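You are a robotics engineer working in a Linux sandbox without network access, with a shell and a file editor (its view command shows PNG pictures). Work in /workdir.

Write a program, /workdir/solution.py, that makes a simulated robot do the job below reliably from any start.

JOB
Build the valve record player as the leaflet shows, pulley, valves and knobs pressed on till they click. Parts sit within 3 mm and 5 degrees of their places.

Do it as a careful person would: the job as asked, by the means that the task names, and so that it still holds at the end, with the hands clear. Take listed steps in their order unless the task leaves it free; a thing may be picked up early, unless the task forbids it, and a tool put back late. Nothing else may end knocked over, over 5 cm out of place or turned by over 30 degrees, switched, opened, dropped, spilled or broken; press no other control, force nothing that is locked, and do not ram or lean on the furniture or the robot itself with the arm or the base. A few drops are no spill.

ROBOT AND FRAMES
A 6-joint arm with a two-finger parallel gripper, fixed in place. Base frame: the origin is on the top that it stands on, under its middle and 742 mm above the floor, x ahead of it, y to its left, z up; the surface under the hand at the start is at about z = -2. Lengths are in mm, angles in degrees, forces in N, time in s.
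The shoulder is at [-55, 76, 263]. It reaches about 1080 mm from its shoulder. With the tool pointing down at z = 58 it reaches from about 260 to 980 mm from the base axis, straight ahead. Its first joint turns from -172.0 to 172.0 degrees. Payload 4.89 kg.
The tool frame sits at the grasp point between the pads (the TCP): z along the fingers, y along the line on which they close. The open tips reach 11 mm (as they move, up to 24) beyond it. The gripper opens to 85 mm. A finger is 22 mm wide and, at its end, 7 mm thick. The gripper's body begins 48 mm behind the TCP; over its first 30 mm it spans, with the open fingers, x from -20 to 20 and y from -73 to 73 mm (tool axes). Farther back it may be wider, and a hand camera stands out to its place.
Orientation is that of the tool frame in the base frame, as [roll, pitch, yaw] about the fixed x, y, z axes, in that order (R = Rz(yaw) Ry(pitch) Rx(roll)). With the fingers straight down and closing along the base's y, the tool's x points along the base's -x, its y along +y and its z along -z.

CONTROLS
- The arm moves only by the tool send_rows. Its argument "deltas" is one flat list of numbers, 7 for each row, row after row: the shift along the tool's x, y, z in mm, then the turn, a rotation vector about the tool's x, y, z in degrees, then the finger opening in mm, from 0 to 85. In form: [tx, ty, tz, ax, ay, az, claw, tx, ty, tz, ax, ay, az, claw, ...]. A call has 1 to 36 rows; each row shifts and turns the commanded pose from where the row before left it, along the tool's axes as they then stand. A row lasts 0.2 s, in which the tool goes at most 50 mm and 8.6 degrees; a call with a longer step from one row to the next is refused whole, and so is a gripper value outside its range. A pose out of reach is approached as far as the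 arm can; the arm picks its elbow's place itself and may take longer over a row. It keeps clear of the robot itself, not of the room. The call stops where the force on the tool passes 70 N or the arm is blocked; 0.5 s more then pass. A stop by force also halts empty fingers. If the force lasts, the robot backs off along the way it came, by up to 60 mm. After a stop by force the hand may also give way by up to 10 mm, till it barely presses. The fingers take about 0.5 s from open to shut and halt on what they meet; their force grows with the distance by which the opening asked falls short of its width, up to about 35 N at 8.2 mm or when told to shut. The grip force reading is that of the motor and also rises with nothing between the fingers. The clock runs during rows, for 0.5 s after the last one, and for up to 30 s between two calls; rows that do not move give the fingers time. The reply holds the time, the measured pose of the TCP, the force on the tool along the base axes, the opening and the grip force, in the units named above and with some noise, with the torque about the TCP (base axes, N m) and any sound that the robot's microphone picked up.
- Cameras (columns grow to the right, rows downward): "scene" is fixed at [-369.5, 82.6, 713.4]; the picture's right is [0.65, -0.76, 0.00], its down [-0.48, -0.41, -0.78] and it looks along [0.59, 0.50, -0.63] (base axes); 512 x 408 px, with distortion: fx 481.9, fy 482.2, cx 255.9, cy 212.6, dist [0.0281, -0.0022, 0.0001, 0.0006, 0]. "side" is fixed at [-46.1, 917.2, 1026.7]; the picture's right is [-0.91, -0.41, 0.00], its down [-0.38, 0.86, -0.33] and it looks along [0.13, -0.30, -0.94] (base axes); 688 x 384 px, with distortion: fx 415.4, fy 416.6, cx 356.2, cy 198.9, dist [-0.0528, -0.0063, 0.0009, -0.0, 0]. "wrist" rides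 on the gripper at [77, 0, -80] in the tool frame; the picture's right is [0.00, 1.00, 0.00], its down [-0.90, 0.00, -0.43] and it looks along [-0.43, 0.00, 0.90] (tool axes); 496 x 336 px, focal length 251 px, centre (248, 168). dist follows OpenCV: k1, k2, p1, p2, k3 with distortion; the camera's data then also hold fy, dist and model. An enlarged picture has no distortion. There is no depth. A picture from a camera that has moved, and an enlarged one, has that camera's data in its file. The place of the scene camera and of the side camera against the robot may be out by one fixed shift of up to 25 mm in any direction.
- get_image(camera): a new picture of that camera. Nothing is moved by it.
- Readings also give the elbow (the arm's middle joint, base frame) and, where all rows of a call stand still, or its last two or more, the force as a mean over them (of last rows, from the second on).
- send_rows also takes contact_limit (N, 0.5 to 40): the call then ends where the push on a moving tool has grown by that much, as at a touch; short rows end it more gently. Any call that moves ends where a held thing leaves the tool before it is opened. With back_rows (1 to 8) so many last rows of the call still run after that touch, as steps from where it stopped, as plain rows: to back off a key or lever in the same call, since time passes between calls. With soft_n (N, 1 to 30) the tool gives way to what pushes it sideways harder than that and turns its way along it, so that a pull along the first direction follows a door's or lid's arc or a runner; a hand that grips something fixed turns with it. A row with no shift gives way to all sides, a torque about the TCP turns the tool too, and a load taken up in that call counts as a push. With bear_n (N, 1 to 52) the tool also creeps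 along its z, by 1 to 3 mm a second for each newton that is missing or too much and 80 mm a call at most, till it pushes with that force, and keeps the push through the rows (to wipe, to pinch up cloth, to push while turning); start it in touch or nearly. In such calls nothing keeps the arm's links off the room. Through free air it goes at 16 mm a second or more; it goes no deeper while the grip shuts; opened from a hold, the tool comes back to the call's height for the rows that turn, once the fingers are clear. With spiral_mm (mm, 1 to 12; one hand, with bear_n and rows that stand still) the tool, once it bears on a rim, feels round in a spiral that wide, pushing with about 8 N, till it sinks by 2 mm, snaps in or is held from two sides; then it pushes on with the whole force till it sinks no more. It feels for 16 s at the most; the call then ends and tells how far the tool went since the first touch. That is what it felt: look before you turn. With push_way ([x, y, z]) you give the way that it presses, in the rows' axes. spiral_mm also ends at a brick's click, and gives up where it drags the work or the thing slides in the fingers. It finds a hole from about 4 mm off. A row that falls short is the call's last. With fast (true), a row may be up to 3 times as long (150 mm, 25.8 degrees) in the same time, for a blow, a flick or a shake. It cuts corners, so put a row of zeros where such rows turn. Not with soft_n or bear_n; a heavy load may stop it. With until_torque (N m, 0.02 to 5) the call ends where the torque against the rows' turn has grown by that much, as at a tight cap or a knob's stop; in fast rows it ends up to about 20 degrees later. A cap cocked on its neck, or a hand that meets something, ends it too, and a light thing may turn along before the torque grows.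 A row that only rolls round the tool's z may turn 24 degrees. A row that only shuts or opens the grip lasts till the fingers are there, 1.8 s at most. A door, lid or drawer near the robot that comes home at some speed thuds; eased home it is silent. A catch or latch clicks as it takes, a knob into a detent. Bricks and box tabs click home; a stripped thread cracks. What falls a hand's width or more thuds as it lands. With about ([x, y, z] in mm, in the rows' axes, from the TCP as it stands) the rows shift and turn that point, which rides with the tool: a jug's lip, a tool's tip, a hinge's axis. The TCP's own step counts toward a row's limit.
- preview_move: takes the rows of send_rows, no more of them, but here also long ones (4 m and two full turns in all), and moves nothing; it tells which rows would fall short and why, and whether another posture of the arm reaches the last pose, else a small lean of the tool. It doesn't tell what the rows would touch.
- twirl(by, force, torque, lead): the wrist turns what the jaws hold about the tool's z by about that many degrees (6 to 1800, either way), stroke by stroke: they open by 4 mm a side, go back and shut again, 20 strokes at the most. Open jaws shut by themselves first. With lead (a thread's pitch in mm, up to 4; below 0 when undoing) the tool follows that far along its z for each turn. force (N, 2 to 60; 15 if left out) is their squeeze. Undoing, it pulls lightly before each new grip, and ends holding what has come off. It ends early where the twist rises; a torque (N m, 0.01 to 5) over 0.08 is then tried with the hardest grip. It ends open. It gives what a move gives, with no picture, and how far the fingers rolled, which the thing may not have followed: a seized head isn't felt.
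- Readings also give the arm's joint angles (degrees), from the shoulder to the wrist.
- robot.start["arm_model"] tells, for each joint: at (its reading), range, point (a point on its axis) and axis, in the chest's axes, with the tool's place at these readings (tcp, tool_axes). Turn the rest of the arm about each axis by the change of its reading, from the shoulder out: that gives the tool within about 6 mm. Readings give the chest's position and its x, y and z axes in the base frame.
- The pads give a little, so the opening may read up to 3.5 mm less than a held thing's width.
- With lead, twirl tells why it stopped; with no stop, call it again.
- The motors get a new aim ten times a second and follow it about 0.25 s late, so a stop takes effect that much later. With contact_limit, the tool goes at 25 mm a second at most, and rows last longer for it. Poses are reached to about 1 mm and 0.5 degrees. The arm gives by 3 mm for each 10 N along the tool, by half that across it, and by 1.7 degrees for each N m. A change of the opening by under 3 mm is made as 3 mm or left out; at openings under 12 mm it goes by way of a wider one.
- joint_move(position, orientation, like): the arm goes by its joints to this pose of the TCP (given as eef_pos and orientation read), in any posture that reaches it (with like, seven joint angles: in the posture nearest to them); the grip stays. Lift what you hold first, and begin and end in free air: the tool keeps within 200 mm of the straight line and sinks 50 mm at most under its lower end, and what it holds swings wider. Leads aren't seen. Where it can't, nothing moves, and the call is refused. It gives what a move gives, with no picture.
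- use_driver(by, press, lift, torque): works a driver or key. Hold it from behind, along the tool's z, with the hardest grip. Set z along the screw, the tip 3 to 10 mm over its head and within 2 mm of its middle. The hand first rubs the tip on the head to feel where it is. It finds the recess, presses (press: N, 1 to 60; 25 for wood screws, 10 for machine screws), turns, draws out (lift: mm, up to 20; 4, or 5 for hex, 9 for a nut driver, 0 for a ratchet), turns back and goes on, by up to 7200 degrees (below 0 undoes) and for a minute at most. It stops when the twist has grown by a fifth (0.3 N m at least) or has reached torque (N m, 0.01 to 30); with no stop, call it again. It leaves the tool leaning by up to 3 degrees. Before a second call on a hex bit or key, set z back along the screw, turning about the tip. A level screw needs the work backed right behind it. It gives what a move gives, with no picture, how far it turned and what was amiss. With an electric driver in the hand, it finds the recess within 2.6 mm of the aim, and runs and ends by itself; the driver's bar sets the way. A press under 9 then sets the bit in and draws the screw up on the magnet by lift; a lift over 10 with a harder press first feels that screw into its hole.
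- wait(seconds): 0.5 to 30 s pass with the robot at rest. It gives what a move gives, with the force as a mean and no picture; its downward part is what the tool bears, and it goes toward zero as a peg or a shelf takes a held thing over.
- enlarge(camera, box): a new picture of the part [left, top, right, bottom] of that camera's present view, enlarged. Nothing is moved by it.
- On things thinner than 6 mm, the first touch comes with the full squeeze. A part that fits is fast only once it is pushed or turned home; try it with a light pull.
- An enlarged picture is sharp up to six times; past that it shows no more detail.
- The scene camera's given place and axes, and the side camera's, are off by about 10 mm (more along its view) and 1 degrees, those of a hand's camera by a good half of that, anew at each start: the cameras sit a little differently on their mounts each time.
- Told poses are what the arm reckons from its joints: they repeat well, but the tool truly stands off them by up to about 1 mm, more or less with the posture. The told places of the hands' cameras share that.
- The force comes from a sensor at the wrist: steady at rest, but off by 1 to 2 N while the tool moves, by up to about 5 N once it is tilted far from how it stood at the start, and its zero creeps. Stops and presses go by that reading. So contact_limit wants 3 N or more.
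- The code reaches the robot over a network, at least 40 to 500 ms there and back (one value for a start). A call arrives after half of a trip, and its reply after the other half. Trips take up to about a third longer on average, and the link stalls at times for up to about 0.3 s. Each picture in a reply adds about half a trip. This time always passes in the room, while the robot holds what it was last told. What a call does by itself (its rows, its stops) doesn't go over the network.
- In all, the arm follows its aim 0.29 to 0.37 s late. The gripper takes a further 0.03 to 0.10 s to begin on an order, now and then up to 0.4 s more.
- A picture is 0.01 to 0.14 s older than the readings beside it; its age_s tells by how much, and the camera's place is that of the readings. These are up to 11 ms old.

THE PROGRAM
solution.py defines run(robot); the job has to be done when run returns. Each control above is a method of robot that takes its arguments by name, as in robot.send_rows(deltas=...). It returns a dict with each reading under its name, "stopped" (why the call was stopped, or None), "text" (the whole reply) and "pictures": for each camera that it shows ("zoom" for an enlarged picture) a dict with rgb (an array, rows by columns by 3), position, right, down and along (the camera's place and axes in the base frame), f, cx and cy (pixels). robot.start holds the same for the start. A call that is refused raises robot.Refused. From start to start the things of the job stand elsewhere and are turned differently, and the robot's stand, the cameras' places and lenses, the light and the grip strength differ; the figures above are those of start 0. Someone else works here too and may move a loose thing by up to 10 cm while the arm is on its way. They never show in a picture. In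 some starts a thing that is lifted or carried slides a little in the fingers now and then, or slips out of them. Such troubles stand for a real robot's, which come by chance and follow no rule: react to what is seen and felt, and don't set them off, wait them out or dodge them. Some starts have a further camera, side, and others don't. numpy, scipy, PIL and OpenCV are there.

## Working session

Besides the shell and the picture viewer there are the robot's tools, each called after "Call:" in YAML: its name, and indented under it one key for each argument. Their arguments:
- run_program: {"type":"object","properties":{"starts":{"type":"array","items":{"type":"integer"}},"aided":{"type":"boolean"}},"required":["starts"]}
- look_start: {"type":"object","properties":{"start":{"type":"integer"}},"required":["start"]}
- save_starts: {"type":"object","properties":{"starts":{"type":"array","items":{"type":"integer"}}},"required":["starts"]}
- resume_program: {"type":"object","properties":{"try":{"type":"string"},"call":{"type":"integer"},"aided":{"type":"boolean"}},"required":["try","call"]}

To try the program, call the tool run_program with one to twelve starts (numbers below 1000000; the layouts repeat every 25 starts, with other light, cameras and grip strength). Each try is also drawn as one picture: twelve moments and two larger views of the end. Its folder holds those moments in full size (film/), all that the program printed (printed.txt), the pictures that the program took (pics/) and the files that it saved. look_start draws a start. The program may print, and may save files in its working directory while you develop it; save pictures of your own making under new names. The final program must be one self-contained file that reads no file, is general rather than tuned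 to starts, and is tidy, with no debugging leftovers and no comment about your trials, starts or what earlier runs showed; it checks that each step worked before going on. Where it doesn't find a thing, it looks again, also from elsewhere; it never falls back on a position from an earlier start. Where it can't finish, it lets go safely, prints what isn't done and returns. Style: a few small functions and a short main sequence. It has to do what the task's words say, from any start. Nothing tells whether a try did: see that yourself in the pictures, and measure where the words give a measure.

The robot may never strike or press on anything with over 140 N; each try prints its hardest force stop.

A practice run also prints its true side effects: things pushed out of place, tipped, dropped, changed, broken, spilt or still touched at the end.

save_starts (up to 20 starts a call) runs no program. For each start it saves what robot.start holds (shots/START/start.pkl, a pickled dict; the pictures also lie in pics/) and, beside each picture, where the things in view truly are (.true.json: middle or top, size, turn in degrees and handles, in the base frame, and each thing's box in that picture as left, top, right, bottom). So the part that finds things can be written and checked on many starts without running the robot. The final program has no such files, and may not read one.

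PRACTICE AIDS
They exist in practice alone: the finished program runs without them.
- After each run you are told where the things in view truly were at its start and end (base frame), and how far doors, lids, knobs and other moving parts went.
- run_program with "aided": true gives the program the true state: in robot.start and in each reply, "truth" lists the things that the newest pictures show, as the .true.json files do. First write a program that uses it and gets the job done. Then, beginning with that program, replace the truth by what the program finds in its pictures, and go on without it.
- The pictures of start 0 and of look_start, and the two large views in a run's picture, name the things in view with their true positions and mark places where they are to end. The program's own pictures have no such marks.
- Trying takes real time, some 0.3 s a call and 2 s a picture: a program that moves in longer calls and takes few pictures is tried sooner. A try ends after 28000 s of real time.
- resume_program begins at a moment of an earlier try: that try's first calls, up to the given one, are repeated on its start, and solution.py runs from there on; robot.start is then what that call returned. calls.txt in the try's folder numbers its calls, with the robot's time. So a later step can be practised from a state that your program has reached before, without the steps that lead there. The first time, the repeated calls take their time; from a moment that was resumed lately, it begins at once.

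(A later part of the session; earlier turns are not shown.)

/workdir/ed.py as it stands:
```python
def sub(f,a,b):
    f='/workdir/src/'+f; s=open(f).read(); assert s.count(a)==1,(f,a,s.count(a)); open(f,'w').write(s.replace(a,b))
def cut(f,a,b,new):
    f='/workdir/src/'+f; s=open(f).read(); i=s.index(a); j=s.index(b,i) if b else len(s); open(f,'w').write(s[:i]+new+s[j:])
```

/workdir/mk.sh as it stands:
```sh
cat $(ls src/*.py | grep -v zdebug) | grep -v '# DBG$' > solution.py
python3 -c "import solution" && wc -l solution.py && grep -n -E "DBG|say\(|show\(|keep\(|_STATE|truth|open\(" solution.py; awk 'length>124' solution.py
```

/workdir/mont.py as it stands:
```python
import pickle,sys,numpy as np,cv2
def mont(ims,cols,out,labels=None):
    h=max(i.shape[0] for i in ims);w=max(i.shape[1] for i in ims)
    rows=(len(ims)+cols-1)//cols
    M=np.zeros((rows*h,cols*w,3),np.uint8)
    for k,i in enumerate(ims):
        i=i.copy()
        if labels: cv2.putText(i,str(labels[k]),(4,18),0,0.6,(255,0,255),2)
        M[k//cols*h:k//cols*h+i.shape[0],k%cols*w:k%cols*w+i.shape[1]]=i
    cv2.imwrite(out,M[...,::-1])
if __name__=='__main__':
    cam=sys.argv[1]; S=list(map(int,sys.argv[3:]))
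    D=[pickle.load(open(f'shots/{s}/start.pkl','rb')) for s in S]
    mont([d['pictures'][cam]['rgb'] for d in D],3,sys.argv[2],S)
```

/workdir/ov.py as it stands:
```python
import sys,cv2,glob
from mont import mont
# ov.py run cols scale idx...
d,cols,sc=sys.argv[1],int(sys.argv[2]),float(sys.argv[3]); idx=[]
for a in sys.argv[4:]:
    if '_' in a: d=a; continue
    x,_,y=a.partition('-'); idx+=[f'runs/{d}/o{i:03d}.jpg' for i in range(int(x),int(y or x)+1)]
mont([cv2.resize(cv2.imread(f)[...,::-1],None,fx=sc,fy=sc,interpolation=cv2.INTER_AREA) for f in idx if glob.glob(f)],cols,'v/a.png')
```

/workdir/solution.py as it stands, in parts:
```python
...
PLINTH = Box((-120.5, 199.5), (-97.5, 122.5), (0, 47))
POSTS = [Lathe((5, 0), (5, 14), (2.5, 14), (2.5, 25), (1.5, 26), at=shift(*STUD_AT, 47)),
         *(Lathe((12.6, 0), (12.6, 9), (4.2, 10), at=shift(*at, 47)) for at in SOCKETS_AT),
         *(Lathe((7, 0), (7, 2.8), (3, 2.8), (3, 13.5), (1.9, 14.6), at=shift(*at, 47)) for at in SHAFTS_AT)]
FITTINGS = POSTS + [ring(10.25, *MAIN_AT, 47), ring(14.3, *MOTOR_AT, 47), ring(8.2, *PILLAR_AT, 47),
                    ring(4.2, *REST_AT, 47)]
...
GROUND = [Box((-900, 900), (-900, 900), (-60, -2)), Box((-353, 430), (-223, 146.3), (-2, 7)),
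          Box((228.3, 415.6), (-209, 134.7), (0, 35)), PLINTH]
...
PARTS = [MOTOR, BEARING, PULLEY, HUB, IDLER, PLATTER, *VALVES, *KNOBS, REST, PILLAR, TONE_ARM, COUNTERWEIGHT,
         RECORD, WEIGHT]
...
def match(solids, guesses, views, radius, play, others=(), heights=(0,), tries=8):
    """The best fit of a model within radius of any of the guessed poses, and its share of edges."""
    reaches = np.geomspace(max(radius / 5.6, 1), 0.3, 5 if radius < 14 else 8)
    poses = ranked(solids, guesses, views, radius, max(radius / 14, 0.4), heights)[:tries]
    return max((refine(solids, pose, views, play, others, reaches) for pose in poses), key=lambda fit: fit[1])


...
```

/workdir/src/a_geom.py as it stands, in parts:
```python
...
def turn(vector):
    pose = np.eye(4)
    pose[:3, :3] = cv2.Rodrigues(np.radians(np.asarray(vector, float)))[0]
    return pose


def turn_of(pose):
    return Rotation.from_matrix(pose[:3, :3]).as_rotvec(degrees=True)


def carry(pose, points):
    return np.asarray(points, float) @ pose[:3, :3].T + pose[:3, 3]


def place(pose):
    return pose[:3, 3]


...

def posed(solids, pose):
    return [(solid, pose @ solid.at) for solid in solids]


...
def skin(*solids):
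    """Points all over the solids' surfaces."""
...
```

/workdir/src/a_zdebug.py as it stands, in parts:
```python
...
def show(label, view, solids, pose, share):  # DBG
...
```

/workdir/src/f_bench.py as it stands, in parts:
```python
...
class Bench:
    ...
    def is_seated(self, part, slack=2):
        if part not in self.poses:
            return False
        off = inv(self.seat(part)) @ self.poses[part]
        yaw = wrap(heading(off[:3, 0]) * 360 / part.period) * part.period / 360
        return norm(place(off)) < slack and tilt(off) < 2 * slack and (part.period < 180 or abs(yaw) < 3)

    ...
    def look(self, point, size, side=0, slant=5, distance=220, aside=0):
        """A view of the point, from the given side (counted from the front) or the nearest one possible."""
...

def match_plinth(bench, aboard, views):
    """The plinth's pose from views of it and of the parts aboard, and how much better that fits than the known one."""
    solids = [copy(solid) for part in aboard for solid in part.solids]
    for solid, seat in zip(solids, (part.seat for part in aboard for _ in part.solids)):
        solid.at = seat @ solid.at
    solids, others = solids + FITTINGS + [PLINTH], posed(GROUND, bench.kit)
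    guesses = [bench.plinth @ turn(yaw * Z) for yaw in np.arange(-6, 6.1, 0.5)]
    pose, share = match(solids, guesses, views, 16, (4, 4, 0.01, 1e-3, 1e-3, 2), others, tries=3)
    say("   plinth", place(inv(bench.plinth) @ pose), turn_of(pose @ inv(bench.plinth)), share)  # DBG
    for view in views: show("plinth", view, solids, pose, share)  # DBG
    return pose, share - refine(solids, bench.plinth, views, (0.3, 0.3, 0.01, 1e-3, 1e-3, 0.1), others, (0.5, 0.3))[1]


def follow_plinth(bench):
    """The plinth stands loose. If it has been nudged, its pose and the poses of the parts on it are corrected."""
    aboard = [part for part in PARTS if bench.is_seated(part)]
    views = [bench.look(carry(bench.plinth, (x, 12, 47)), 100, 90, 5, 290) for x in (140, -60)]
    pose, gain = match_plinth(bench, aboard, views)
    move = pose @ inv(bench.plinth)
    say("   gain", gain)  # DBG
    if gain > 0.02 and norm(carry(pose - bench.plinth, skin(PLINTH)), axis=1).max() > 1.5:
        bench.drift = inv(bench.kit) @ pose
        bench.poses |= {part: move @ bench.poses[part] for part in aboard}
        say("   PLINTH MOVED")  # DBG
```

View /workdir/v/a.png

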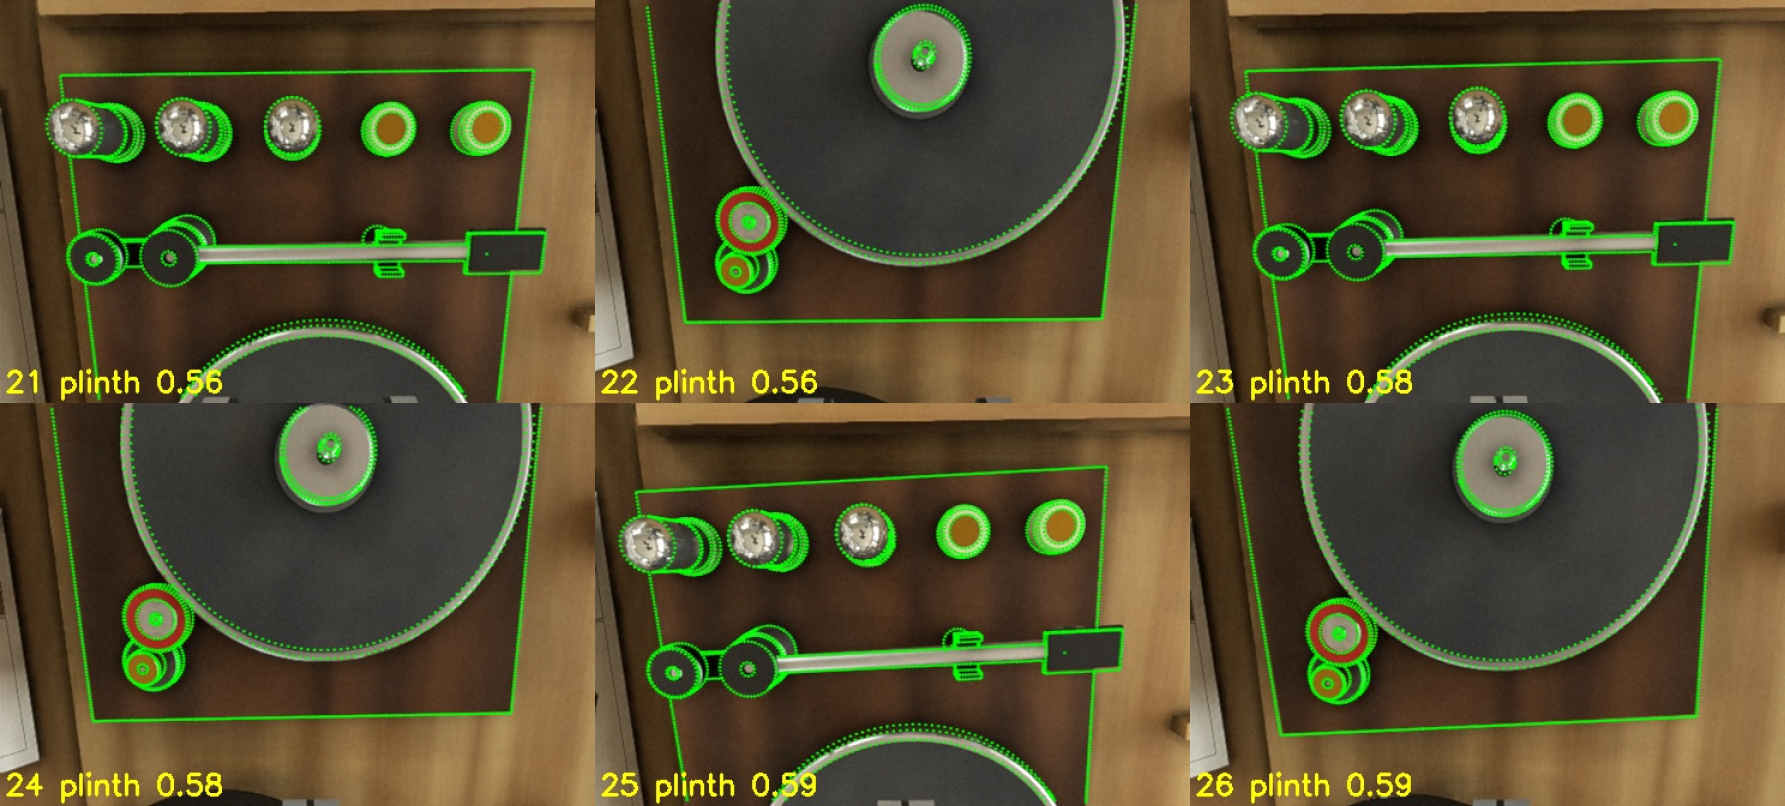

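```bash
cd /workdir && cat > t.py <<'E'
from ed import *
cut('f_bench.py','def match_plinth',None,'''def follow_plinth(bench):
    """The plinth stands loose. If it has been nudged, its pose and the poses of the parts on it are corrected."""
    aboard = [part for part in PARTS if bench.is_seated(part)]
    solids = [PLINTH] + FITTINGS + [moved(solid, part.seat) for part in aboard for solid in part.solids]
    views = [bench.look(carry(bench.plinth, (x, 12, 47)), 100, 90, 5, 290) for x in (140, -60)]
    guesses = [bench.plinth @ turn(yaw * Z) for yaw in np.arange(-6, 6.1, 0.5)]
    pose, share = match(solids, guesses, views, 16, (4, 4, 0.01, 1e-3, 1e-3, 2), posed(GROUND, bench.kit), tries=3)
    say("   plinth", place(inv(bench.plinth) @ pose), turn_of(pose @ inv(bench.plinth)), share, norm(carry(pose - bench.plinth, skin(PLINTH)), axis=1).max())  # DBG
    for view in views: show("plinth", view, solids, pose, share)  # DBG
    if share > 0.35 and norm(carry(pose - bench.plinth, skin(PLINTH)), axis=1).max() > 1:
        bench.poses |= {part: pose @ inv(bench.plinth) @ bench.poses[part] for part in aboard}
        bench.drift = inv(bench.kit) @ pose
''')
sub('a_geom.py','def posed(solids','''def moved(solid, pose):
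    solid = copy(solid)
    solid.at = pose @ solid.at
    return solid


def posed(solids''')
E
python3 t.py; cat src/*.py > solution.py; python3 -c "import solution"; cat lg.py | head -30; cat dg.sh; sed -n 60,135p src/j_record.py
```

```text
import sys,re,glob
# lg.py run-prefix : short digest of logs
for d in sorted(glob.glob('/workdir/runs/'+sys.argv[1]+'*')):
    L=open(d+'/log.txt').read().split('\n'); print('==',d.split('/')[-1],[l for l in L if 'real' in l][-1].split()[-1],'s real')
    for i,l in enumerate(L):
        if re.search(r'TROUBLE|SEARCH|SLID|examined|spiral [1-9]|touches| record \d|pressed 0|heard: (?!snap)|left the|slip',l) and ' view ' not in l: print(i+1,re.sub(r' +',' ',l)[:170])
# dg.sh run part-name max : digest after the injected drop of a part
f=runs/$1/log.txt; n=$(grep -n "injected $2" $f | head -1 | cut -d: -f1)
echo == $1; tail -n +$n $f | grep -E "TROUBLE|examined|view.*examine|plan|SLID|entered" | awk '/examined/{e=$0;next} /view/{if(e){print "v"$3, e; e=""};next} {print}' | head -$3 | sed 's/  */ /g' | cut -c1-115
    arm.grip(0)
    if arm.opening < 1:
        raise Trouble("the fingers missed the record")
    bench.load = RECORD, shift(0, 0, 3) @ inv(pinch(skew))  # the closing fingers push it away a little
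    del bench.poses[RECORD]


def put_record(bench):
    """Lowers the hole over the platter's boss, far side first, and slips the lower finger out."""
    arm = bench.arm
    goals = [tipped(bench.seat(RECORD) @ turn((side - 55) * Z), 82, angle) @ inv(bench.load[1])
             for angle, side in product((4.2, 4.7, 5.2, 6), sorted(range(-60, 35, 5), key=abs))]
    goal = next((goal for goal in goals if hand_is_clear(goal, 2, bench.bodies(), 0) and bench.route(goal)), None)
    if goal is None:
        raise Trouble("the hand has no room by the platter")
    say("  record put", [g is goal for g in goals].index(True), wrap(heading(-goal[:3, 2]) - bench.front))  # DBG
    bench.travel(raised(goal, 35))
    snap(arm)  # DBG
    arm.jump(raised(goal, 6))
    arm.move(raised(arm.aimed, -6), 2)
    arm.grip(6)
    bench.poses[RECORD], bench.load = bench.seat(RECORD), None
    arm.move(arm.aimed @ shift(0, 0, -35), 3)


def spread(lean, depth):
    """The tool's pose with the fingertips that far through the record's hole."""
    return pointing_down(0, lean) @ shift(0, 0, depth + abs(lean) / 5 - tip_reach(18))


def choose_spread(bench):
    """The squarest way into the record's hole that the hand has room for: the tool's pose and its lean."""
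    for lean, depth, side in product((0, 8, -8, 16, -16, 24, -24), (3, 0), sorted(range(-150, 181, 30), key=abs)):
        goal = face_up(bench.poses[RECORD]) @ turn((bench.front + side) * Z) @ spread(lean, depth)
        if hand_is_clear(goal, 18, bench.bodies(without=RECORD), -1.5) and bench.route(goal, reserve=12):
            say("record spread", lean, depth, side)  # DBG
            return goal, lean
    return None


def carry_record_by_hole(bench, goal, lean):
    """Spreads the fingertips in the hole of a fallen record, and sets them down on the platter's boss."""
    arm = bench.arm
    boss = shift(carry(bench.poses[PLATTER], (21 + abs(lean) / 2.6) * Z)) @ turn(bench.front * Z) @ spread(lean, 0)
    arm.grip(0)
    bench.travel(goal @ shift(0, 0, -25))
    arm.jump(goal @ shift(0, 0, -16))
    arm.move(arm.aimed @ shift(0, 0, 16.5), 1.5, contact_limit=4)
    arm.grip(28)
    bench.load = RECORD, inv(arm.pose) @ face_up(bench.poses.pop(RECORD))
    snap(arm)  # DBG
    bench.travel(raised(boss, 30))
    see_load(bench)
    arm.jump(raised(boss, 5))
    arm.move(raised(arm.aimed, -4.5), 1, contact_limit=4)
    arm.grip(13)
    bench.poses[RECORD], bench.load = bench.seat(RECORD), None
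    arm.move(raised(arm.aimed, 100))
    arm.grip(85)


def slide_record(bench):
    """Draws a record that lies on top of the boss to the middle, with two fingertips on its label."""
    arm, label = bench.arm, carry(bench.poses[RECORD], 2 * Z)
    way = (place(bench.seat(RECORD)) - label) * [1, 1, 0]
    side = bench.front + wrap(2 * (heading(way) - bench.front - 30)) / 2 + 30
    start = shift(label) @ pointing_down(side) @ shift(0, 0, -tip_reach(50))
    arm.grip(50)
    bench.travel(raised(start, 12))
    arm.jump(raised(start, 4))
    arm.move(raised(start, -5), 1, contact_limit=5)
    arm.move(shift(way + unit(way)) @ raised(arm.aimed, -1), 0.7, contact_limit=20)
    arm.move(raised(arm.aimed, 30))
    bench.poses[RECORD] = bench.seat(RECORD)
```

Call:
run_program:
  starts: [221,212,49,50,51,52,53,54]
  aided: true

```text
start 221: the program ran to its end; ended at 1494 s after 1179 calls; force stops 0; side effects: none; picture: runs/044_start221/film.png
truly, at the start (base frame, mm): main bearing middle [-14.0, 545.0, 13.0], turned -86.0 degrees; spindle hub middle [95.0, 530.0, 32.0], turned 107.0 degrees; drive motor middle [71.0, 387.0, 60.0], turned -84.0 degrees; vinyl single middle [242.0, 974.0, 48.0], turned -84.0 degrees; idler wheel middle [133.0, 460.0, 41.0], turned -84.0 degrees; arm pillar middle [394.0, 579.0, 11.0], turned 6.0 degrees; platter middle [55.0, 954.0, 34.0], turned -84.0 degrees; record weight middle [217.0, 338.0, 45.0], turned -84.0 degrees; tone arm middle [50.0, 667.0, 29.0], turned 6.0 degrees; arm rest middle [349.0, 418.0, 50.0], turned -84.0 degrees; counterweight middle [356.0, 353.0, 42.0], turned -84.0 degrees; motor pulley middle [78.0, 323.0, 41.0], turned -84.0 degrees; radio valve middle [272.0, 475.0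, 58.0], turned -84.0 degrees; radio valve middle [279.0, 410.0, 58.0], turned -84.0 degrees; radio valve middle [286.0, 346.0, 58.0], turned -84.0 degrees; control knob middle [203.0, 467.0, 43.0], turned -84.0 degrees
truly, at the end (base frame, mm): main bearing middle [213.0, 726.0, 40.0], turned -97.0 degrees; spindle hub middle [213.0, 726.0, 65.0], turned 22.0 degrees; drive motor middle [289.0, 823.0, 48.0], turned -64.0 degrees; vinyl single middle [213.0, 725.0, 77.0], turned -73.0 degrees; idler wheel middle [283.0, 799.0, 67.0], turned -39.0 degrees; arm pillar middle [294.0, 611.0, 61.0], turned -113.0 degrees; platter middle [213.0, 726.0, 74.0], turned -160.0 degrees; record weight middle [212.0, 726.0, 88.0], turned -84.0 degrees; tone arm middle [234.0, 604.0, 87.0], turned -84.0 degrees; arm rest middle [198.0, 601.0, 61.0], turned -84.0 degrees; counterweight middle [325.0, 614.0, 90.0], turned -84.0 degrees; motor pulley middle [289.0, 823.0, 67.0], turned -54.0 degrees; radio valve middle [330.0, 563.0, 80.0], turned -84.0 degrees; radio valve middle [288.0, 558.0, 80.0], turned -84.0 degrees; radio valve middle [246.0, 554.0, 80.0], turned -84.0 degrees; control knob middle [202.0, 549.0, 58.0], turned -95.0 degrees
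Setback with the drive motor: the drive motor has been moved.
The record player is built.

start 212: the program ran to its end; ended at 1466 s after 1270 calls; force stops 0; side effects: none; picture: runs/044_start212/film.png
truly, at the start (base frame, mm): main bearing middle [-1.0, 491.0, 22.0], turned -141.0 degrees; spindle hub middle [85.0, 519.0, 32.0], turned 84.0 degrees; drive motor middle [54.0, 366.0, 60.0], turned -84.0 degrees; vinyl single middle [223.0, 954.0, 48.0], turned -84.0 degrees; idler wheel middle [116.0, 438.0, 41.0], turned -84.0 degrees; arm pillar middle [325.0, 462.0, 49.0], turned -84.0 degrees; platter middle [36.0, 933.0, 34.0], turned -84.0 degrees; record weight middle [201.0, 317.0, 45.0], turned -84.0 degrees; tone arm middle [33.0, 645.0, 29.0], turned 6.0 degrees; arm rest middle [332.0, 397.0, 50.0], turned -84.0 degrees; counterweight middle [340.0, 333.0, 42.0], turned -84.0 degrees; motor pulley middle [61.0, 301.0, 41.0], turned -84.0 degrees; radio valve middle [255.0, 454.0, 58.0], turned -84.0 degrees; radio valve middle [263.0, 390.0, 58.0], turned -84.0 degrees; radio valve middle [270.0, 325.0, 58.0], turned -84.0 degrees; control knob middle [186.0, 446.0, 43.0], turned -84.0 degrees
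truly, at the end (base frame, mm): main bearing middle [196.0, 704.0, 40.0], turned -155.0 degrees; spindle hub middle [196.0, 704.0, 65.0], turned 175.0 degrees; drive motor middle [271.0, 802.0, 48.0], turned -53.0 degrees; vinyl single middle [196.0, 704.0, 77.0], turned -76.0 degrees; idler wheel middle [265.0, 778.0, 67.0], turned -33.0 degrees; arm pillar middle [276.0, 590.0, 61.0], turned -24.0 degrees; platter middle [196.0, 704.0, 74.0], turned -173.0 degrees; record weight middle [196.0, 703.0, 88.0], turned -84.0 degrees; tone arm middle [216.0, 583.0, 87.0], turned -84.0 degrees; arm rest middle [181.0, 580.0, 61.0], turned -84.0 degrees; counterweight middle [307.0, 594.0, 90.0], turned -73.0 degrees; motor pulley middle [271.0, 802.0, 67.0], turned -52.0 degrees; radio valve middle [312.0, 543.0, 80.0], turned -84.0 degrees; radio valve middle [271.0, 538.0, 80.0], turned -71.0 degrees; radio valve middle [229.0, 533.0, 80.0], turned -74.0 degrees; control knob middle [185.0, 528.0, 58.0], turned -84.0 degrees
The record player is built.

start 49: the program ran to its end; ended at 978 s after 1025 calls; force stops 0; side effects: none; picture: runs/044_start49/film.png
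truly, at the start (base frame, mm): main bearing middle [144.0, 519.0, 22.0], turned 179.0 degrees; spindle hub middle [173.0, 295.0, 45.0], turned -91.0 degrees; drive motor middle [104.0, 361.0, 60.0], turned -91.0 degrees; vinyl single middle [346.0, 923.0, 48.0], turned -91.0 degrees; idler wheel middle [175.0, 425.0, 41.0], turned -91.0 degrees; arm pillar middle [385.0, 422.0, 49.0], turned -91.0 degrees; platter middle [158.0, 925.0, 34.0], turned -91.0 degrees; record weight middle [243.0, 294.0, 45.0], turned -91.0 degrees; tone arm middle [118.0, 641.0, 29.0], turned -1.0 degrees; arm rest middle [384.0, 357.0, 50.0], turned -91.0 degrees; counterweight middle [383.0, 292.0, 42.0], turned -91.0 degrees; motor pulley middle [103.0, 296.0, 41.0], turned -91.0 degrees; radio valve middle [315.0, 423.0, 58.0], turned -91.0 degrees; radio valve middle [314.0, 358.0, 58.0], turned -91.0 degrees; radio valve middle [313.0, 293.0, 58.0], turned -91.0 degrees; control knob middle [245.0, 424.0, 43.0], turned -91.0 degrees
truly, at the end (base frame, mm): main bearing middle [287.0, 679.0, 40.0], turned 178.0 degrees; spindle hub middle [287.0, 679.0, 65.0], turned -91.0 degrees; drive motor middle [374.0, 766.0, 48.0], turned -61.0 degrees; vinyl single middle [287.0, 679.0, 77.0], turned -85.0 degrees; idler wheel middle [365.0, 743.0, 67.0], turned -46.0 degrees; arm pillar middle [352.0, 556.0, 61.0], turned -31.0 degrees; platter middle [287.0, 679.0, 74.0], turned -151.0 degrees; record weight middle [286.0, 678.0, 88.0], turned -91.0 degrees; tone arm middle [293.0, 556.0, 87.0], turned -91.0 degrees; arm rest middle [257.0, 557.0, 61.0], turned -91.0 degrees; counterweight middle [385.0, 556.0, 90.0], turned -91.0 degrees; motor pulley middle [374.0, 766.0,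 67.0], turned -46.0 degrees; radio valve middle [382.0, 504.0, 80.0], turned -91.0 degrees; radio valve middle [340.0, 504.0, 80.0], turned -91.0 degrees; radio valve middle [298.0, 505.0, 80.0], turned -91.0 degrees; control knob middle [254.0, 505.0, 58.0], turned -91.0 degrees
The record player is built.

start 50: the program ran to its end; ended at 1150 s after 1095 calls; force stops 0; side effects: none; picture: runs/044_start50/film.png
truly, at the start (base frame, mm): main bearing middle [-8.0, 359.0, 13.0], turned 18.0 degrees; spindle hub middle [139.0, 284.0, 45.0], turned -94.0 degrees; drive motor middle [74.0, 354.0, 60.0], turned -94.0 degrees; vinyl single middle [345.0, 902.0, 48.0], turned -94.0 degrees; idler wheel middle [148.0, 414.0, 41.0], turned -94.0 degrees; arm pillar middle [358.0, 400.0, 49.0], turned -94.0 degrees; platter middle [158.0, 914.0, 34.0], turned -94.0 degrees; record weight middle [209.0, 279.0, 45.0], turned -94.0 degrees; tone arm middle [103.0, 632.0, 29.0], turned -4.0 degrees; arm rest middle [353.0, 335.0, 50.0], turned -94.0 degrees; counterweight middle [349.0, 270.0, 42.0], turned -94.0 degrees; motor pulley middle [70.0, 289.0, 41.0], turned -94.0 degrees; radio valve middle [288.0, 404.0, 58.0], turned -94.0 degrees; radio valve middle [283.0, 339.0, 58.0], turned -94.0 degrees; radio valve middle [279.0, 275.0, 58.0], turned -94.0 degrees; control knob middle [218.0, 409.0, 43.0], turned -94.0 degrees
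truly, at the end (base frame, mm): main bearing middle [273.0, 662.0, 40.0], turned 13.0 degrees; spindle hub middle [272.0, 661.0, 65.0], turned -109.0 degrees; drive motor middle [365.0, 744.0, 48.0], turned -64.0 degrees; vinyl single middle [272.0, 662.0, 77.0], turned -91.0 degrees; idler wheel middle [355.0, 721.0, 67.0], turned -49.0 degrees; arm pillar middle [332.0, 535.0, 61.0], turned -42.0 degrees; platter middle [273.0, 662.0, 74.0], turned -124.0 degrees; record weight middle [272.0, 661.0, 88.0], turned -105.0 degrees; tone arm middle [272.0, 539.0, 87.0], turned -94.0 degrees; arm rest middle [237.0, 542.0, 61.0], turned -94.0 degrees; counterweight middle [364.0, 533.0, 90.0], turned -94.0 degrees; motor pulley middle [365.0, 744.0, 67.0], turned -64.0 degrees; radio valve middle [359.0, 481.0, 80.0], turned -94.0 degrees; radio valve middle [318.0, 484.0, 80.0], turned -101.0 degrees; radio valve middle [276.0, 487.0, 80.0], turned -94.0 degrees; control knob middle [232.0, 490.0, 58.0], turned -94.0 degrees
Setback with the tone arm: the hand was stopped, or lost what it held.
Setback with the record weight: the record weight has been moved.
The record player is built.

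start 51: the program ran to its end; ended at 989 s after 889 calls; force stops 0; side effects: none; picture: runs/044_start51/film.png
truly, at the start (base frame, mm): main bearing middle [335.0, 379.0, 13.0], turned 83.0 degrees; spindle hub middle [373.0, 333.0, 43.0], turned 147.0 degrees; drive motor middle [329.0, 219.0, 60.0], turned -130.0 degrees; vinyl single middle [869.0, 505.0, 48.0], turned -130.0 degrees; idler wheel middle [424.0, 225.0, 41.0], turned -130.0 degrees; arm pillar middle [586.0, 91.0, 49.0], turned -130.0 degrees; platter middle [724.0, 625.0, 34.0], turned -130.0 degrees; record weight middle [395.0, 80.0, 45.0], turned -130.0 degrees; tone arm middle [515.0, 428.0, 29.0], turned -40.0 degrees; arm rest middle [544.0, 41.0, 50.0], turned -130.0 degrees; counterweight middle [503.0, -9.0, 42.0], turned -130.0 degrees; motor pulley middle [287.0, 169.0, 41.0], turned -130.0 degrees; radio valve middle [532.0, 135.0, 58.0], turned -130.0 degrees; radio valve middle [490.0, 85.0, 58.0], turned -130.0 degrees; radio valve middle [449.0, 35.0, 58.0], turned -130.0 degrees; control knob middle [478.0, 180.0, 43.0], turned -130.0 degrees
truly, at the end (base frame, mm): main bearing middle [670.0, 352.0, 40.0], turned 73.0 degrees; spindle hub middle [670.0, 352.0, 65.0], turned 137.0 degrees; drive motor middle [793.0, 365.0, 48.0], turned -99.0 degrees; vinyl single middle [670.0, 352.0, 77.0], turned -123.0 degrees; idler wheel middle [771.0, 353.0, 67.0], turned -85.0 degrees; arm pillar middle [644.0, 216.0, 61.0], turned -70.0 degrees; platter middle [671.0, 352.0, 74.0], turned -130.0 degrees; record weight middle [670.0, 352.0, 88.0], turned -131.0 degrees; tone arm middle [597.0, 254.0, 87.0], turned -129.0 degrees; arm rest middle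 [571.0, 276.0, 61.0], turned -130.0 degrees; counterweight middle [668.0, 196.0, 90.0], turned -130.0 degrees; motor pulley middle [793.0, 365.0, 67.0], turned -100.0 degrees; radio valve middle [635.0, 156.0, 80.0], turned -130.0 degrees; radio valve middle [602.0, 182.0, 80.0], turned -130.0 degrees; radio valve middle [570.0, 209.0, 80.0], turned -130.0 degrees; control knob middle [536.0, 237.0, 58.0], turned -130.0 degrees
The record player is built.

start 52: the program ran to its end; ended at 944 s after 839 calls; force stops 0; side effects: none; picture: runs/044_start52/film.png
truly, at the start (base frame, mm): main bearing middle [254.0, 293.0, 13.0], turned 53.0 degrees; spindle hub middle [319.0, 166.0, 45.0], turned -129.0 degrees; drive motor middle [306.0, 260.0, 60.0], turned -129.0 degrees; vinyl single middle [843.0, 552.0, 48.0], turned -129.0 degrees; idler wheel middle [401.0, 267.0, 41.0], turned -129.0 degrees; arm pillar middle [564.0, 134.0, 49.0], turned -129.0 degrees; platter middle [697.0, 670.0, 34.0], turned -129.0 degrees; record weight middle [374.0, 122.0, 45.0], turned -129.0 degrees; tone arm middle [490.0, 471.0, 29.0], turned -39.0 degrees; arm rest middle [523.0, 84.0, 50.0], turned -129.0 degrees; counterweight middle [482.0, 33.0, 42.0], turned -129.0 degrees; motor pulley middle [265.0, 210.0, 41.0], turned -129.0 degrees; radio valve middle [510.0, 179.0, 58.0], turned -129.0 degrees; radio valve middle [469.0, 128.0, 58.0], turned -129.0 degrees; radio valve middle [428.0, 78.0, 58.0], turned -129.0 degrees; control knob middle [456.0, 223.0, 43.0], turned -129.0 degrees
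truly, at the end (base frame, mm): main bearing middle [647.0, 397.0, 40.0], turned 43.0 degrees; spindle hub middle [646.0, 397.0, 65.0], turned -129.0 degrees; drive motor middle [769.0, 411.0, 48.0], turned -93.0 degrees; vinyl single middle [647.0, 397.0, 77.0], turned -123.0 degrees; idler wheel middle [747.0, 398.0, 67.0], turned -84.0 degrees; arm pillar middle [621.0, 260.0, 61.0], turned -59.0 degrees; platter middle [647.0, 397.0, 74.0], turned -174.0 degrees; record weight middle [647.0, 397.0, 88.0], turned -129.0 degrees; tone arm middle [574.0, 298.0, 87.0], turned -129.0 degrees; arm rest middle [547.0, 320.0, 61.0], turned -129.0 degrees; counterweight middle [646.0, 240.0, 90.0], turned -122.0 degrees; motor pulley middle [769.0, 411.0, 67.0], turned -114.0 degrees; radio valve middle [613.0, 200.0, 80.0], turned -129.0 degrees; radio valve middle [580.0, 227.0, 80.0], turned -128.0 degrees; radio valve middle [547.0, 253.0, 80.0], turned -129.0 degrees; control knob middle [513.0, 281.0, 58.0], turned -129.0 degrees
The record player is built.

start 53: the program ran to its end; ended at 1089 s after 860 calls; force stops 0; side effects: none; picture: runs/044_start53/film.png
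truly, at the start (base frame, mm): main bearing middle [54.0, 456.0, 28.0], turned -93.0 degrees; spindle hub middle [-26.0, 462.0, 34.0], turned 31.0 degrees; drive motor middle [51.0, 391.0, 60.0], turned -93.0 degrees; vinyl single middle [313.0, 944.0, 48.0], turned -93.0 degrees; idler wheel middle [124.0, 453.0, 41.0], turned -93.0 degrees; arm pillar middle [334.0, 442.0, 49.0], turned -93.0 degrees; platter middle [125.0, 953.0, 34.0], turned -93.0 degrees; record weight middle [188.0, 320.0, 45.0], turned -93.0 degrees; tone arm middle [75.0, 671.0, 29.0], turned -3.0 degrees; arm rest middle [331.0, 378.0, 50.0], turned -93.0 degrees; counterweight middle [328.0, 313.0, 42.0], turned -93.0 degrees; motor pulley middle [48.0, 327.0, 41.0], turned -93.0 degrees; radio valve middle [264.0, 446.0, 58.0], turned -93.0 degrees; radio valve middle [261.0, 381.0, 58.0], turned -93.0 degrees; radio valve middle [258.0, 316.0, 58.0], turned -93.0 degrees; control knob middle [194.0, 449.0, 43.0], turned -93.0 degrees
truly, at the end (base frame, mm): main bearing middle [245.0, 703.0, 40.0], turned -93.0 degrees; spindle hub middle [245.0, 703.0, 65.0], turned 28.0 degrees; drive motor middle [336.0, 786.0, 48.0], turned -59.0 degrees; vinyl single middle [246.0, 703.0, 77.0], turned -85.0 degrees; idler wheel middle [326.0, 763.0, 67.0], turned -48.0 degrees; arm pillar middle [306.0, 577.0, 61.0], turned -33.0 degrees; platter middle [246.0, 703.0, 74.0], turned 177.0 degrees; record weight middle [245.0, 703.0, 88.0], turned -93.0 degrees; tone arm middle [246.0, 580.0, 87.0], turned -92.0 degrees; arm rest middle [211.0, 582.0, 61.0], turned -93.0 degrees; counterweight middle [337.0, 576.0, 90.0], turned -93.0 degrees; motor pulley middle [336.0, 786.0, 67.0],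 turned -63.0 degrees; radio valve middle [334.0, 524.0, 80.0], turned -93.0 degrees; radio valve middle [292.0, 526.0, 80.0], turned -93.0 degrees; radio valve middle [251.0, 528.0, 80.0], turned -93.0 degrees; control knob middle [207.0, 530.0, 58.0], turned -93.0 degrees
The record player is built.

start 54: the program ran to its end; ended at 1022 s after 1139 calls; force stops 0; side effects: none; picture: runs/044_start54/film.png
truly, at the start (base frame, mm): main bearing middle [23.0, 473.0, 22.0], turned 36.0 degrees; spindle hub middle [141.0, 271.0, 45.0], turned -86.0 degrees; drive motor middle [67.0, 331.0, 60.0], turned -86.0 degrees; vinyl single middle [262.0, 910.0, 48.0], turned -86.0 degrees; idler wheel middle [133.0, 400.0, 41.0], turned -86.0 degrees; arm pillar middle [342.0, 415.0, 49.0], turned -86.0 degrees; platter middle [75.0, 898.0, 34.0], turned -86.0 degrees; record weight middle [211.0, 276.0, 45.0], turned -86.0 degrees; tone arm middle [58.0, 611.0, 29.0], turned 4.0 degrees; arm rest middle [347.0, 350.0, 50.0], turned -86.0 degrees; counterweight middle [351.0, 285.0, 42.0], turned -86.0 degrees; motor pulley middle [72.0, 266.0, 41.0], turned -86.0 degrees; radio valve middle [272.0, 410.0, 58.0], turned -86.0 degrees; radio valve middle [277.0, 345.0, 58.0], turned -86.0 degrees; radio valve middle [281.0, 280.0, 58.0], turned -86.0 degrees; control knob middle [202.0, 405.0, 43.0], turned -86.0 degrees
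truly, at the end (base frame, mm): main bearing middle [223.0, 662.0, 40.0], turned 23.0 degrees; spindle hub middle [223.0, 662.0, 65.0], turned -116.0 degrees; drive motor middle [303.0, 757.0, 48.0], turned -56.0 degrees; vinyl single middle [223.0, 662.0, 77.0], turned -81.0 degrees; idler wheel middle [296.0, 733.0, 67.0], turned -41.0 degrees; arm pillar middle [298.0, 545.0, 61.0], turned -146.0 degrees; platter middle [223.0, 662.0, 74.0], turned -86.0 degrees; record weight middle [222.0, 662.0, 88.0], turned -86.0 degrees; tone arm middle [238.0, 541.0, 87.0], turned -86.0 degrees; arm rest middle [203.0, 539.0, 61.0], turned -88.0 degrees; counterweight middle [330.0, 547.0, 90.0], turned -86.0 degrees; motor pulley middle [303.0, 757.0, 67.0], turned -86.0 degrees; radio valve middle [333.0, 496.0, 80.0], turned -86.0 degrees; radio valve middle [291.0, 493.0, 80.0], turned -86.0 degrees; radio valve middle [249.0, 490.0, 80.0], turned -86.0 degrees; control knob middle [205.0, 487.0, 58.0], turned -86.0 degrees
The record player is built.
```

```bash
cd /workdir && for d in runs/044_*; do echo "== $d  entries $(grep -c 'entered.*spiral 0' $d/log.txt) spirals $(grep -c 'entered.*spiral [35]' $d/log.txt) s5 $(grep -c 'entered.*spiral 5' $d/log.txt) clicks $(grep -c -E 'heard.*(click|snap)' $d/log.txt)"; grep -E "TROUBLE|SEARCH|   plinth|SLID" $d/log.txt | sed 's/  */ /g' | cut -c1-110; grep "LEAN after" $d/log.txt | awk '{printf "%s ", $NF}'; echo; done
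```

```text
== runs/044_start212  entries 16 spirals 0 s5 0 clicks 6
1160.9 SLID [ 0.8 -0.08 -1.14] [-0. 0.5 -0.37] 0.73
1268.5 SEARCH record
1277.8 plinth [ 0.1 0.28 -0. ] [0. 0. 0.] 0.57 0.3
1349.8 SEARCH record
1358.6 plinth [ 0.16 -0.09 -0. ] [0. 0. 0.07] 0.58 0.36
0 0 0 0 
== runs/044_start221  entries 17 spirals 2 s5 0 clicks 6
 463.3 SEARCH arm pillar
 471.1 plinth [ 0.3 -0.12 -0. ] [-0. 0. -0.22] 0.56 1.16
 574.7 TROUBLE the drive motor has been moved
 577.7 SEARCH drive motor
 585.2 plinth [-0.15 0.06 -0. ] [-0. 0. 0.03] 0.55 0.26
 729.1 SLID [ 0.38 -0.12 -1.25] [-0.06 0.22 0.01] 0.75
 778.1 SLID [-0.8 -0.4 -0.71] [-0.03 -0.73 -0.01] 0.7
1354.2 SLID [ 1.28 -0.81 -0.66] [0. 5.99 0.06] 0.73
1477.3 SLID [-0.79 -0.29 -0.58] [-0.02 -0.4 -0. ] 0.83
0 0 0 0 0 
== runs/044_start49  entries 16 spirals 2 s5 0 clicks 6
 850.3 SLID [ 0.87 -0.03 -0.4 ] [-0. 5.47 0.03] 0.74
0 0 0 1 0 0 
== runs/044_start50  entries 16 spirals 2 s5 0 clicks 6
 558.5 SLID [-0.78 0.08 0.45] [ 0.02 0.29 -0. ] 0.69
 791.4 TROUBLE the hand was stopped, or lost what it held
 794.1 SEARCH tone arm
 800.2 plinth [-0.48 -0.07 0. ] [-0. -0. 0.04] 0.71 0.58
1008.9 TROUBLE the record weight has been moved
1012.1 SEARCH record weight
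1019.5 plinth [-0.56 0.05 -0. ] [-0. 0. 0.] 0.71 0.56
1 0 0 
== runs/044_start51  entries 16 spirals 0 s5 0 clicks 6
 860.5 SLID [ 0.05 -0.04 0.36] [ 0.03 5.3 -0.64] 0.69
0 0 0 0 
== runs/044_start52  entries 16 spirals 2 s5 0 clicks 6
 626.1 SLID [-0.81 0.8 1.11] [-0.02 0.57 0. ] 0.62
 786.8 SLID [-0.79 0.6 4.15] [-0.01 -0.37 -0. ] 0.8
 816.4 SLID [0.1 0.47 1.06] [ 0.02 5.43 -0.5 ] 0.72
0 0 0 0 0 
== runs/044_start53  entries 16 spirals 2 s5 0 clicks 6
 548.6 SLID [ 0.05 -0.06 -0.5 ] [-0. 0.29 0.03] 0.84
0 0 0 0 0 
== runs/044_start54  entries 16 spirals 2 s5 0 clicks 6
 883.0 SLID [ 0.09 0.79 -0.25] [ 0.02 5.3 -0.31] 0.66
0 1 0 1 0 
```

```bash
cd /workdir && f=runs/044_start212/log.txt; n=$(grep -n "STEP record$" $f | head -1 | cut -d: -f1); tail -n +$n $f | grep -v -E "^ *[0-9.]+ +\. " | head -32 | sed 's/  */ /g' | cut -c1-130; python3 ov.py 044_start212 4 0.8 $(tail -n +$n $f | grep "view" | grep -v plinth | head -11 | awk '{print $3}')
```

```text
1205.4 STEP record
1210.9 view 79 record 0.68 real 2115
1210.9 off [-245.04 55.7 47. ] [ 0.16 -0.3 0. ] true (-0.3 1.7 -0.5) tilt 0
1218.0 aim [ 0.05 -0.03 0.21]
1220.0 aim [ 0.17 -0.09 0.42]
1221.9 aim [-0.08 -0.44 0.39]
1223.8 aim [-0.08 -0.12 -0.27]
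1225.8 aim [0.21 0.36 0.41]
1227.2 record 0 12 3
1234.7 aim [ 0.31 -0.14 -0.21]
1238.7 record put 0 35.0
1244.4 view 80 wrist 0 real 2152
1244.4 TRUE record [201.0, 707.0, 113.0] in hand [ -0.92 -4.94 107.66]
1246.2 aim [-0.01 0.22 -0.59]
1260.7 aim [-0.05 -0.63 -0.23]
1262.7 aim [0.37 0.03 0.17]
1264.6 aim [0.17 0.13 0.56]
1266.6 aim [-0.31 0.13 0.2 ]
1268.5 aim [ 0.16 -0.26 0.02]
1268.5 view 81 record 0.27 real 2193
1268.5 off [-4.36 6.33 76.3 ] [-4.68 5.1 0. ] true (2.0 1.5 7.2) tilt 6
1268.5 SEARCH record
1277.8 plinth [ 0.1 0.28 -0. ] [0. 0. 0.] 0.57 0.3
1277.8 view 82 plinth 0.57 real 2226
1277.8 view 83 plinth 0.57 real 2226
1313.9 examined [-2.69 6.44 85.9 ] 5.65 -1.77 0.85 true (0.3 1.4 -1.4) tilt 6
1313.9 view 84 examine record 0.85 real 2269
1313.9 view 85 examine record 0.85 real 2269
1313.9 STEP record
1341.9 aim [-0.22 -0.26 -0.09]
1349.8 view 86 record 0.38 real 2313
1349.8 off [-2.06 5.76 76.3 ] [-2.38 4.53 0. ] true (1.4 -1.1 6.2) tilt 5
```

View /workdir/v/a.png

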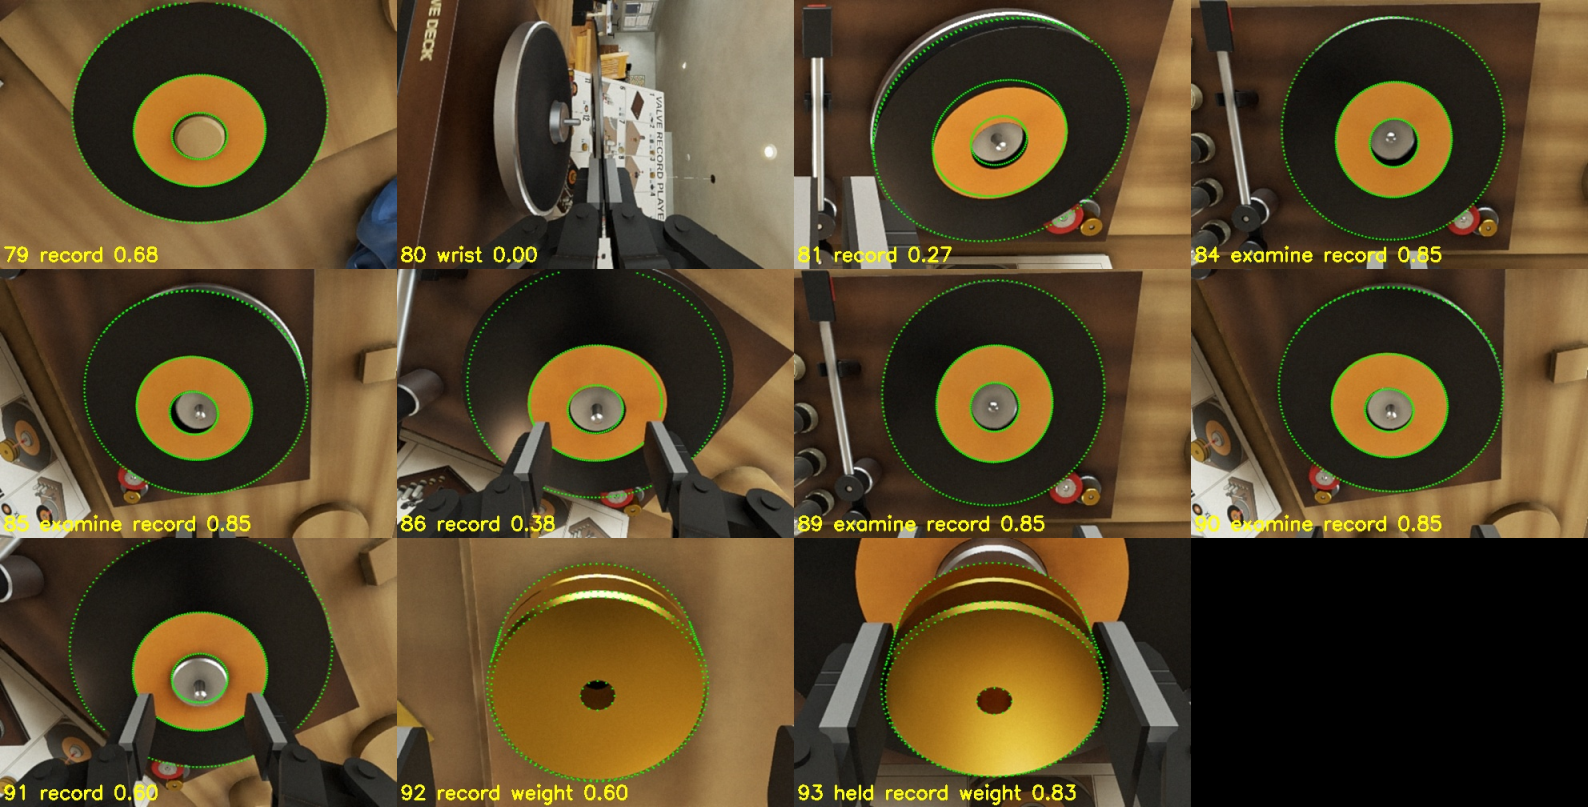

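```bash
cd /workdir && python3 - <<'E'
from ed import *
sub('f_bench.py','if share > 0.35 and norm(carry(pose - bench.plinth, skin(PLINTH)), axis=1).max() > 1:','if share > 0.35 and norm(carry(pose - bench.plinth, skin(*POSTS)), axis=1).max() > 1.2:')
E
sh mk.sh; cp solution.py old/final_045.py; python3 -m pyflakes solution.py 2>/dev/null | head; grep -n "#" solution.py | grep -v -e "-----" | cut -c1-140
```

```text
1522 solution.py
1075:def in_the_open(bench, part, pose, grasp):
1105:            return Plan(inv(pose) @ tool, width, in_the_open(bench, part, pose, inv(pose) @ tool), 0, 0)
1277:                bench.travel(raised(in_the_open(bench, part, arm.pose @ hold, inv(hold)) @ inv(hold), 30))
197:# Its frame: origin under the plinth's main bore, x towards the tray, y towards the leaflet.
232:    holds: list             # stretches of its axis that the fingers may take: from, to, width
233:    home: np.ndarray        # its pose as packed
234:    seat: np.ndarray        # its pose in the finished player
235:    depth: float            # the way from meeting its seat to being home
236:    carrier: object = None  # the part that it sits on
238:    period: int = 15        # turned about its axis by a multiple of this, it sits as well
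531:        self.model["range"][5] = -155, 155  # bent farther, the hand meets the forearm
644:    FLOOR = 100  # no loose part stands higher than this
649:        self.drift = np.eye(4)  # how far the plinth has been nudged from its place in the kit
650:        self.poses = {}         # where each part was last seen
651:        self.load = None        # the held part and its pose in the tool frame
652:        self.clicked = set()    # the parts that have been pressed home
653:        self.failures = []      # the hand's poses when a step went wrong
717:# Point in the kit frame, size, side, slant, distance and angle off the camera's axis.
793:SURE = 0.42                             # the share of a part's edges that has to be seen
794:STANDING = (3, 3, 0.1, 0.1, 0.1, 3)     # the play of a part that rests in a known way
845:    energy = sums[..., 2] - norm(sums[..., :2], axis=2)  # straight edges cancel out
870:    if gaps(others, middle) < -4.5:  # what has been seen is another part
908:        if 0.2 < share < 0.72:  # it may lean on something
973:SPREAD, RELEASE = 14, 7  # how much wider than a part the fingers open to take it and to leave it
978:    grasp: np.ndarray   # the tool's pose in the part's frame
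980:    target: np.ndarray  # where the part is to go
981:    depth: float        # the way that it slides into that place
982:    short: float        # the last bit of that way, which it has to slide by itself
1008:    ways = {(REST, 18): rolls(180) @ turn(90 * Z), (TONE_ARM, 24): rolls(180)}  # these holds are not free all round
1113:    if part is TONE_ARM:  # let go at such a lean, it rolls on towards upright
1287:# It is too wide for the fingers, so they pinch its rim by the faces, with the hand almost level.
1345:    bench.load = RECORD, shift(0, 0, 3) @ inv(pinch(skew))  # the closing fingers push it away a little
1435:        if part is PLATTER:  # it is heavy, so it goes between the record and the tone arm, not over them
```

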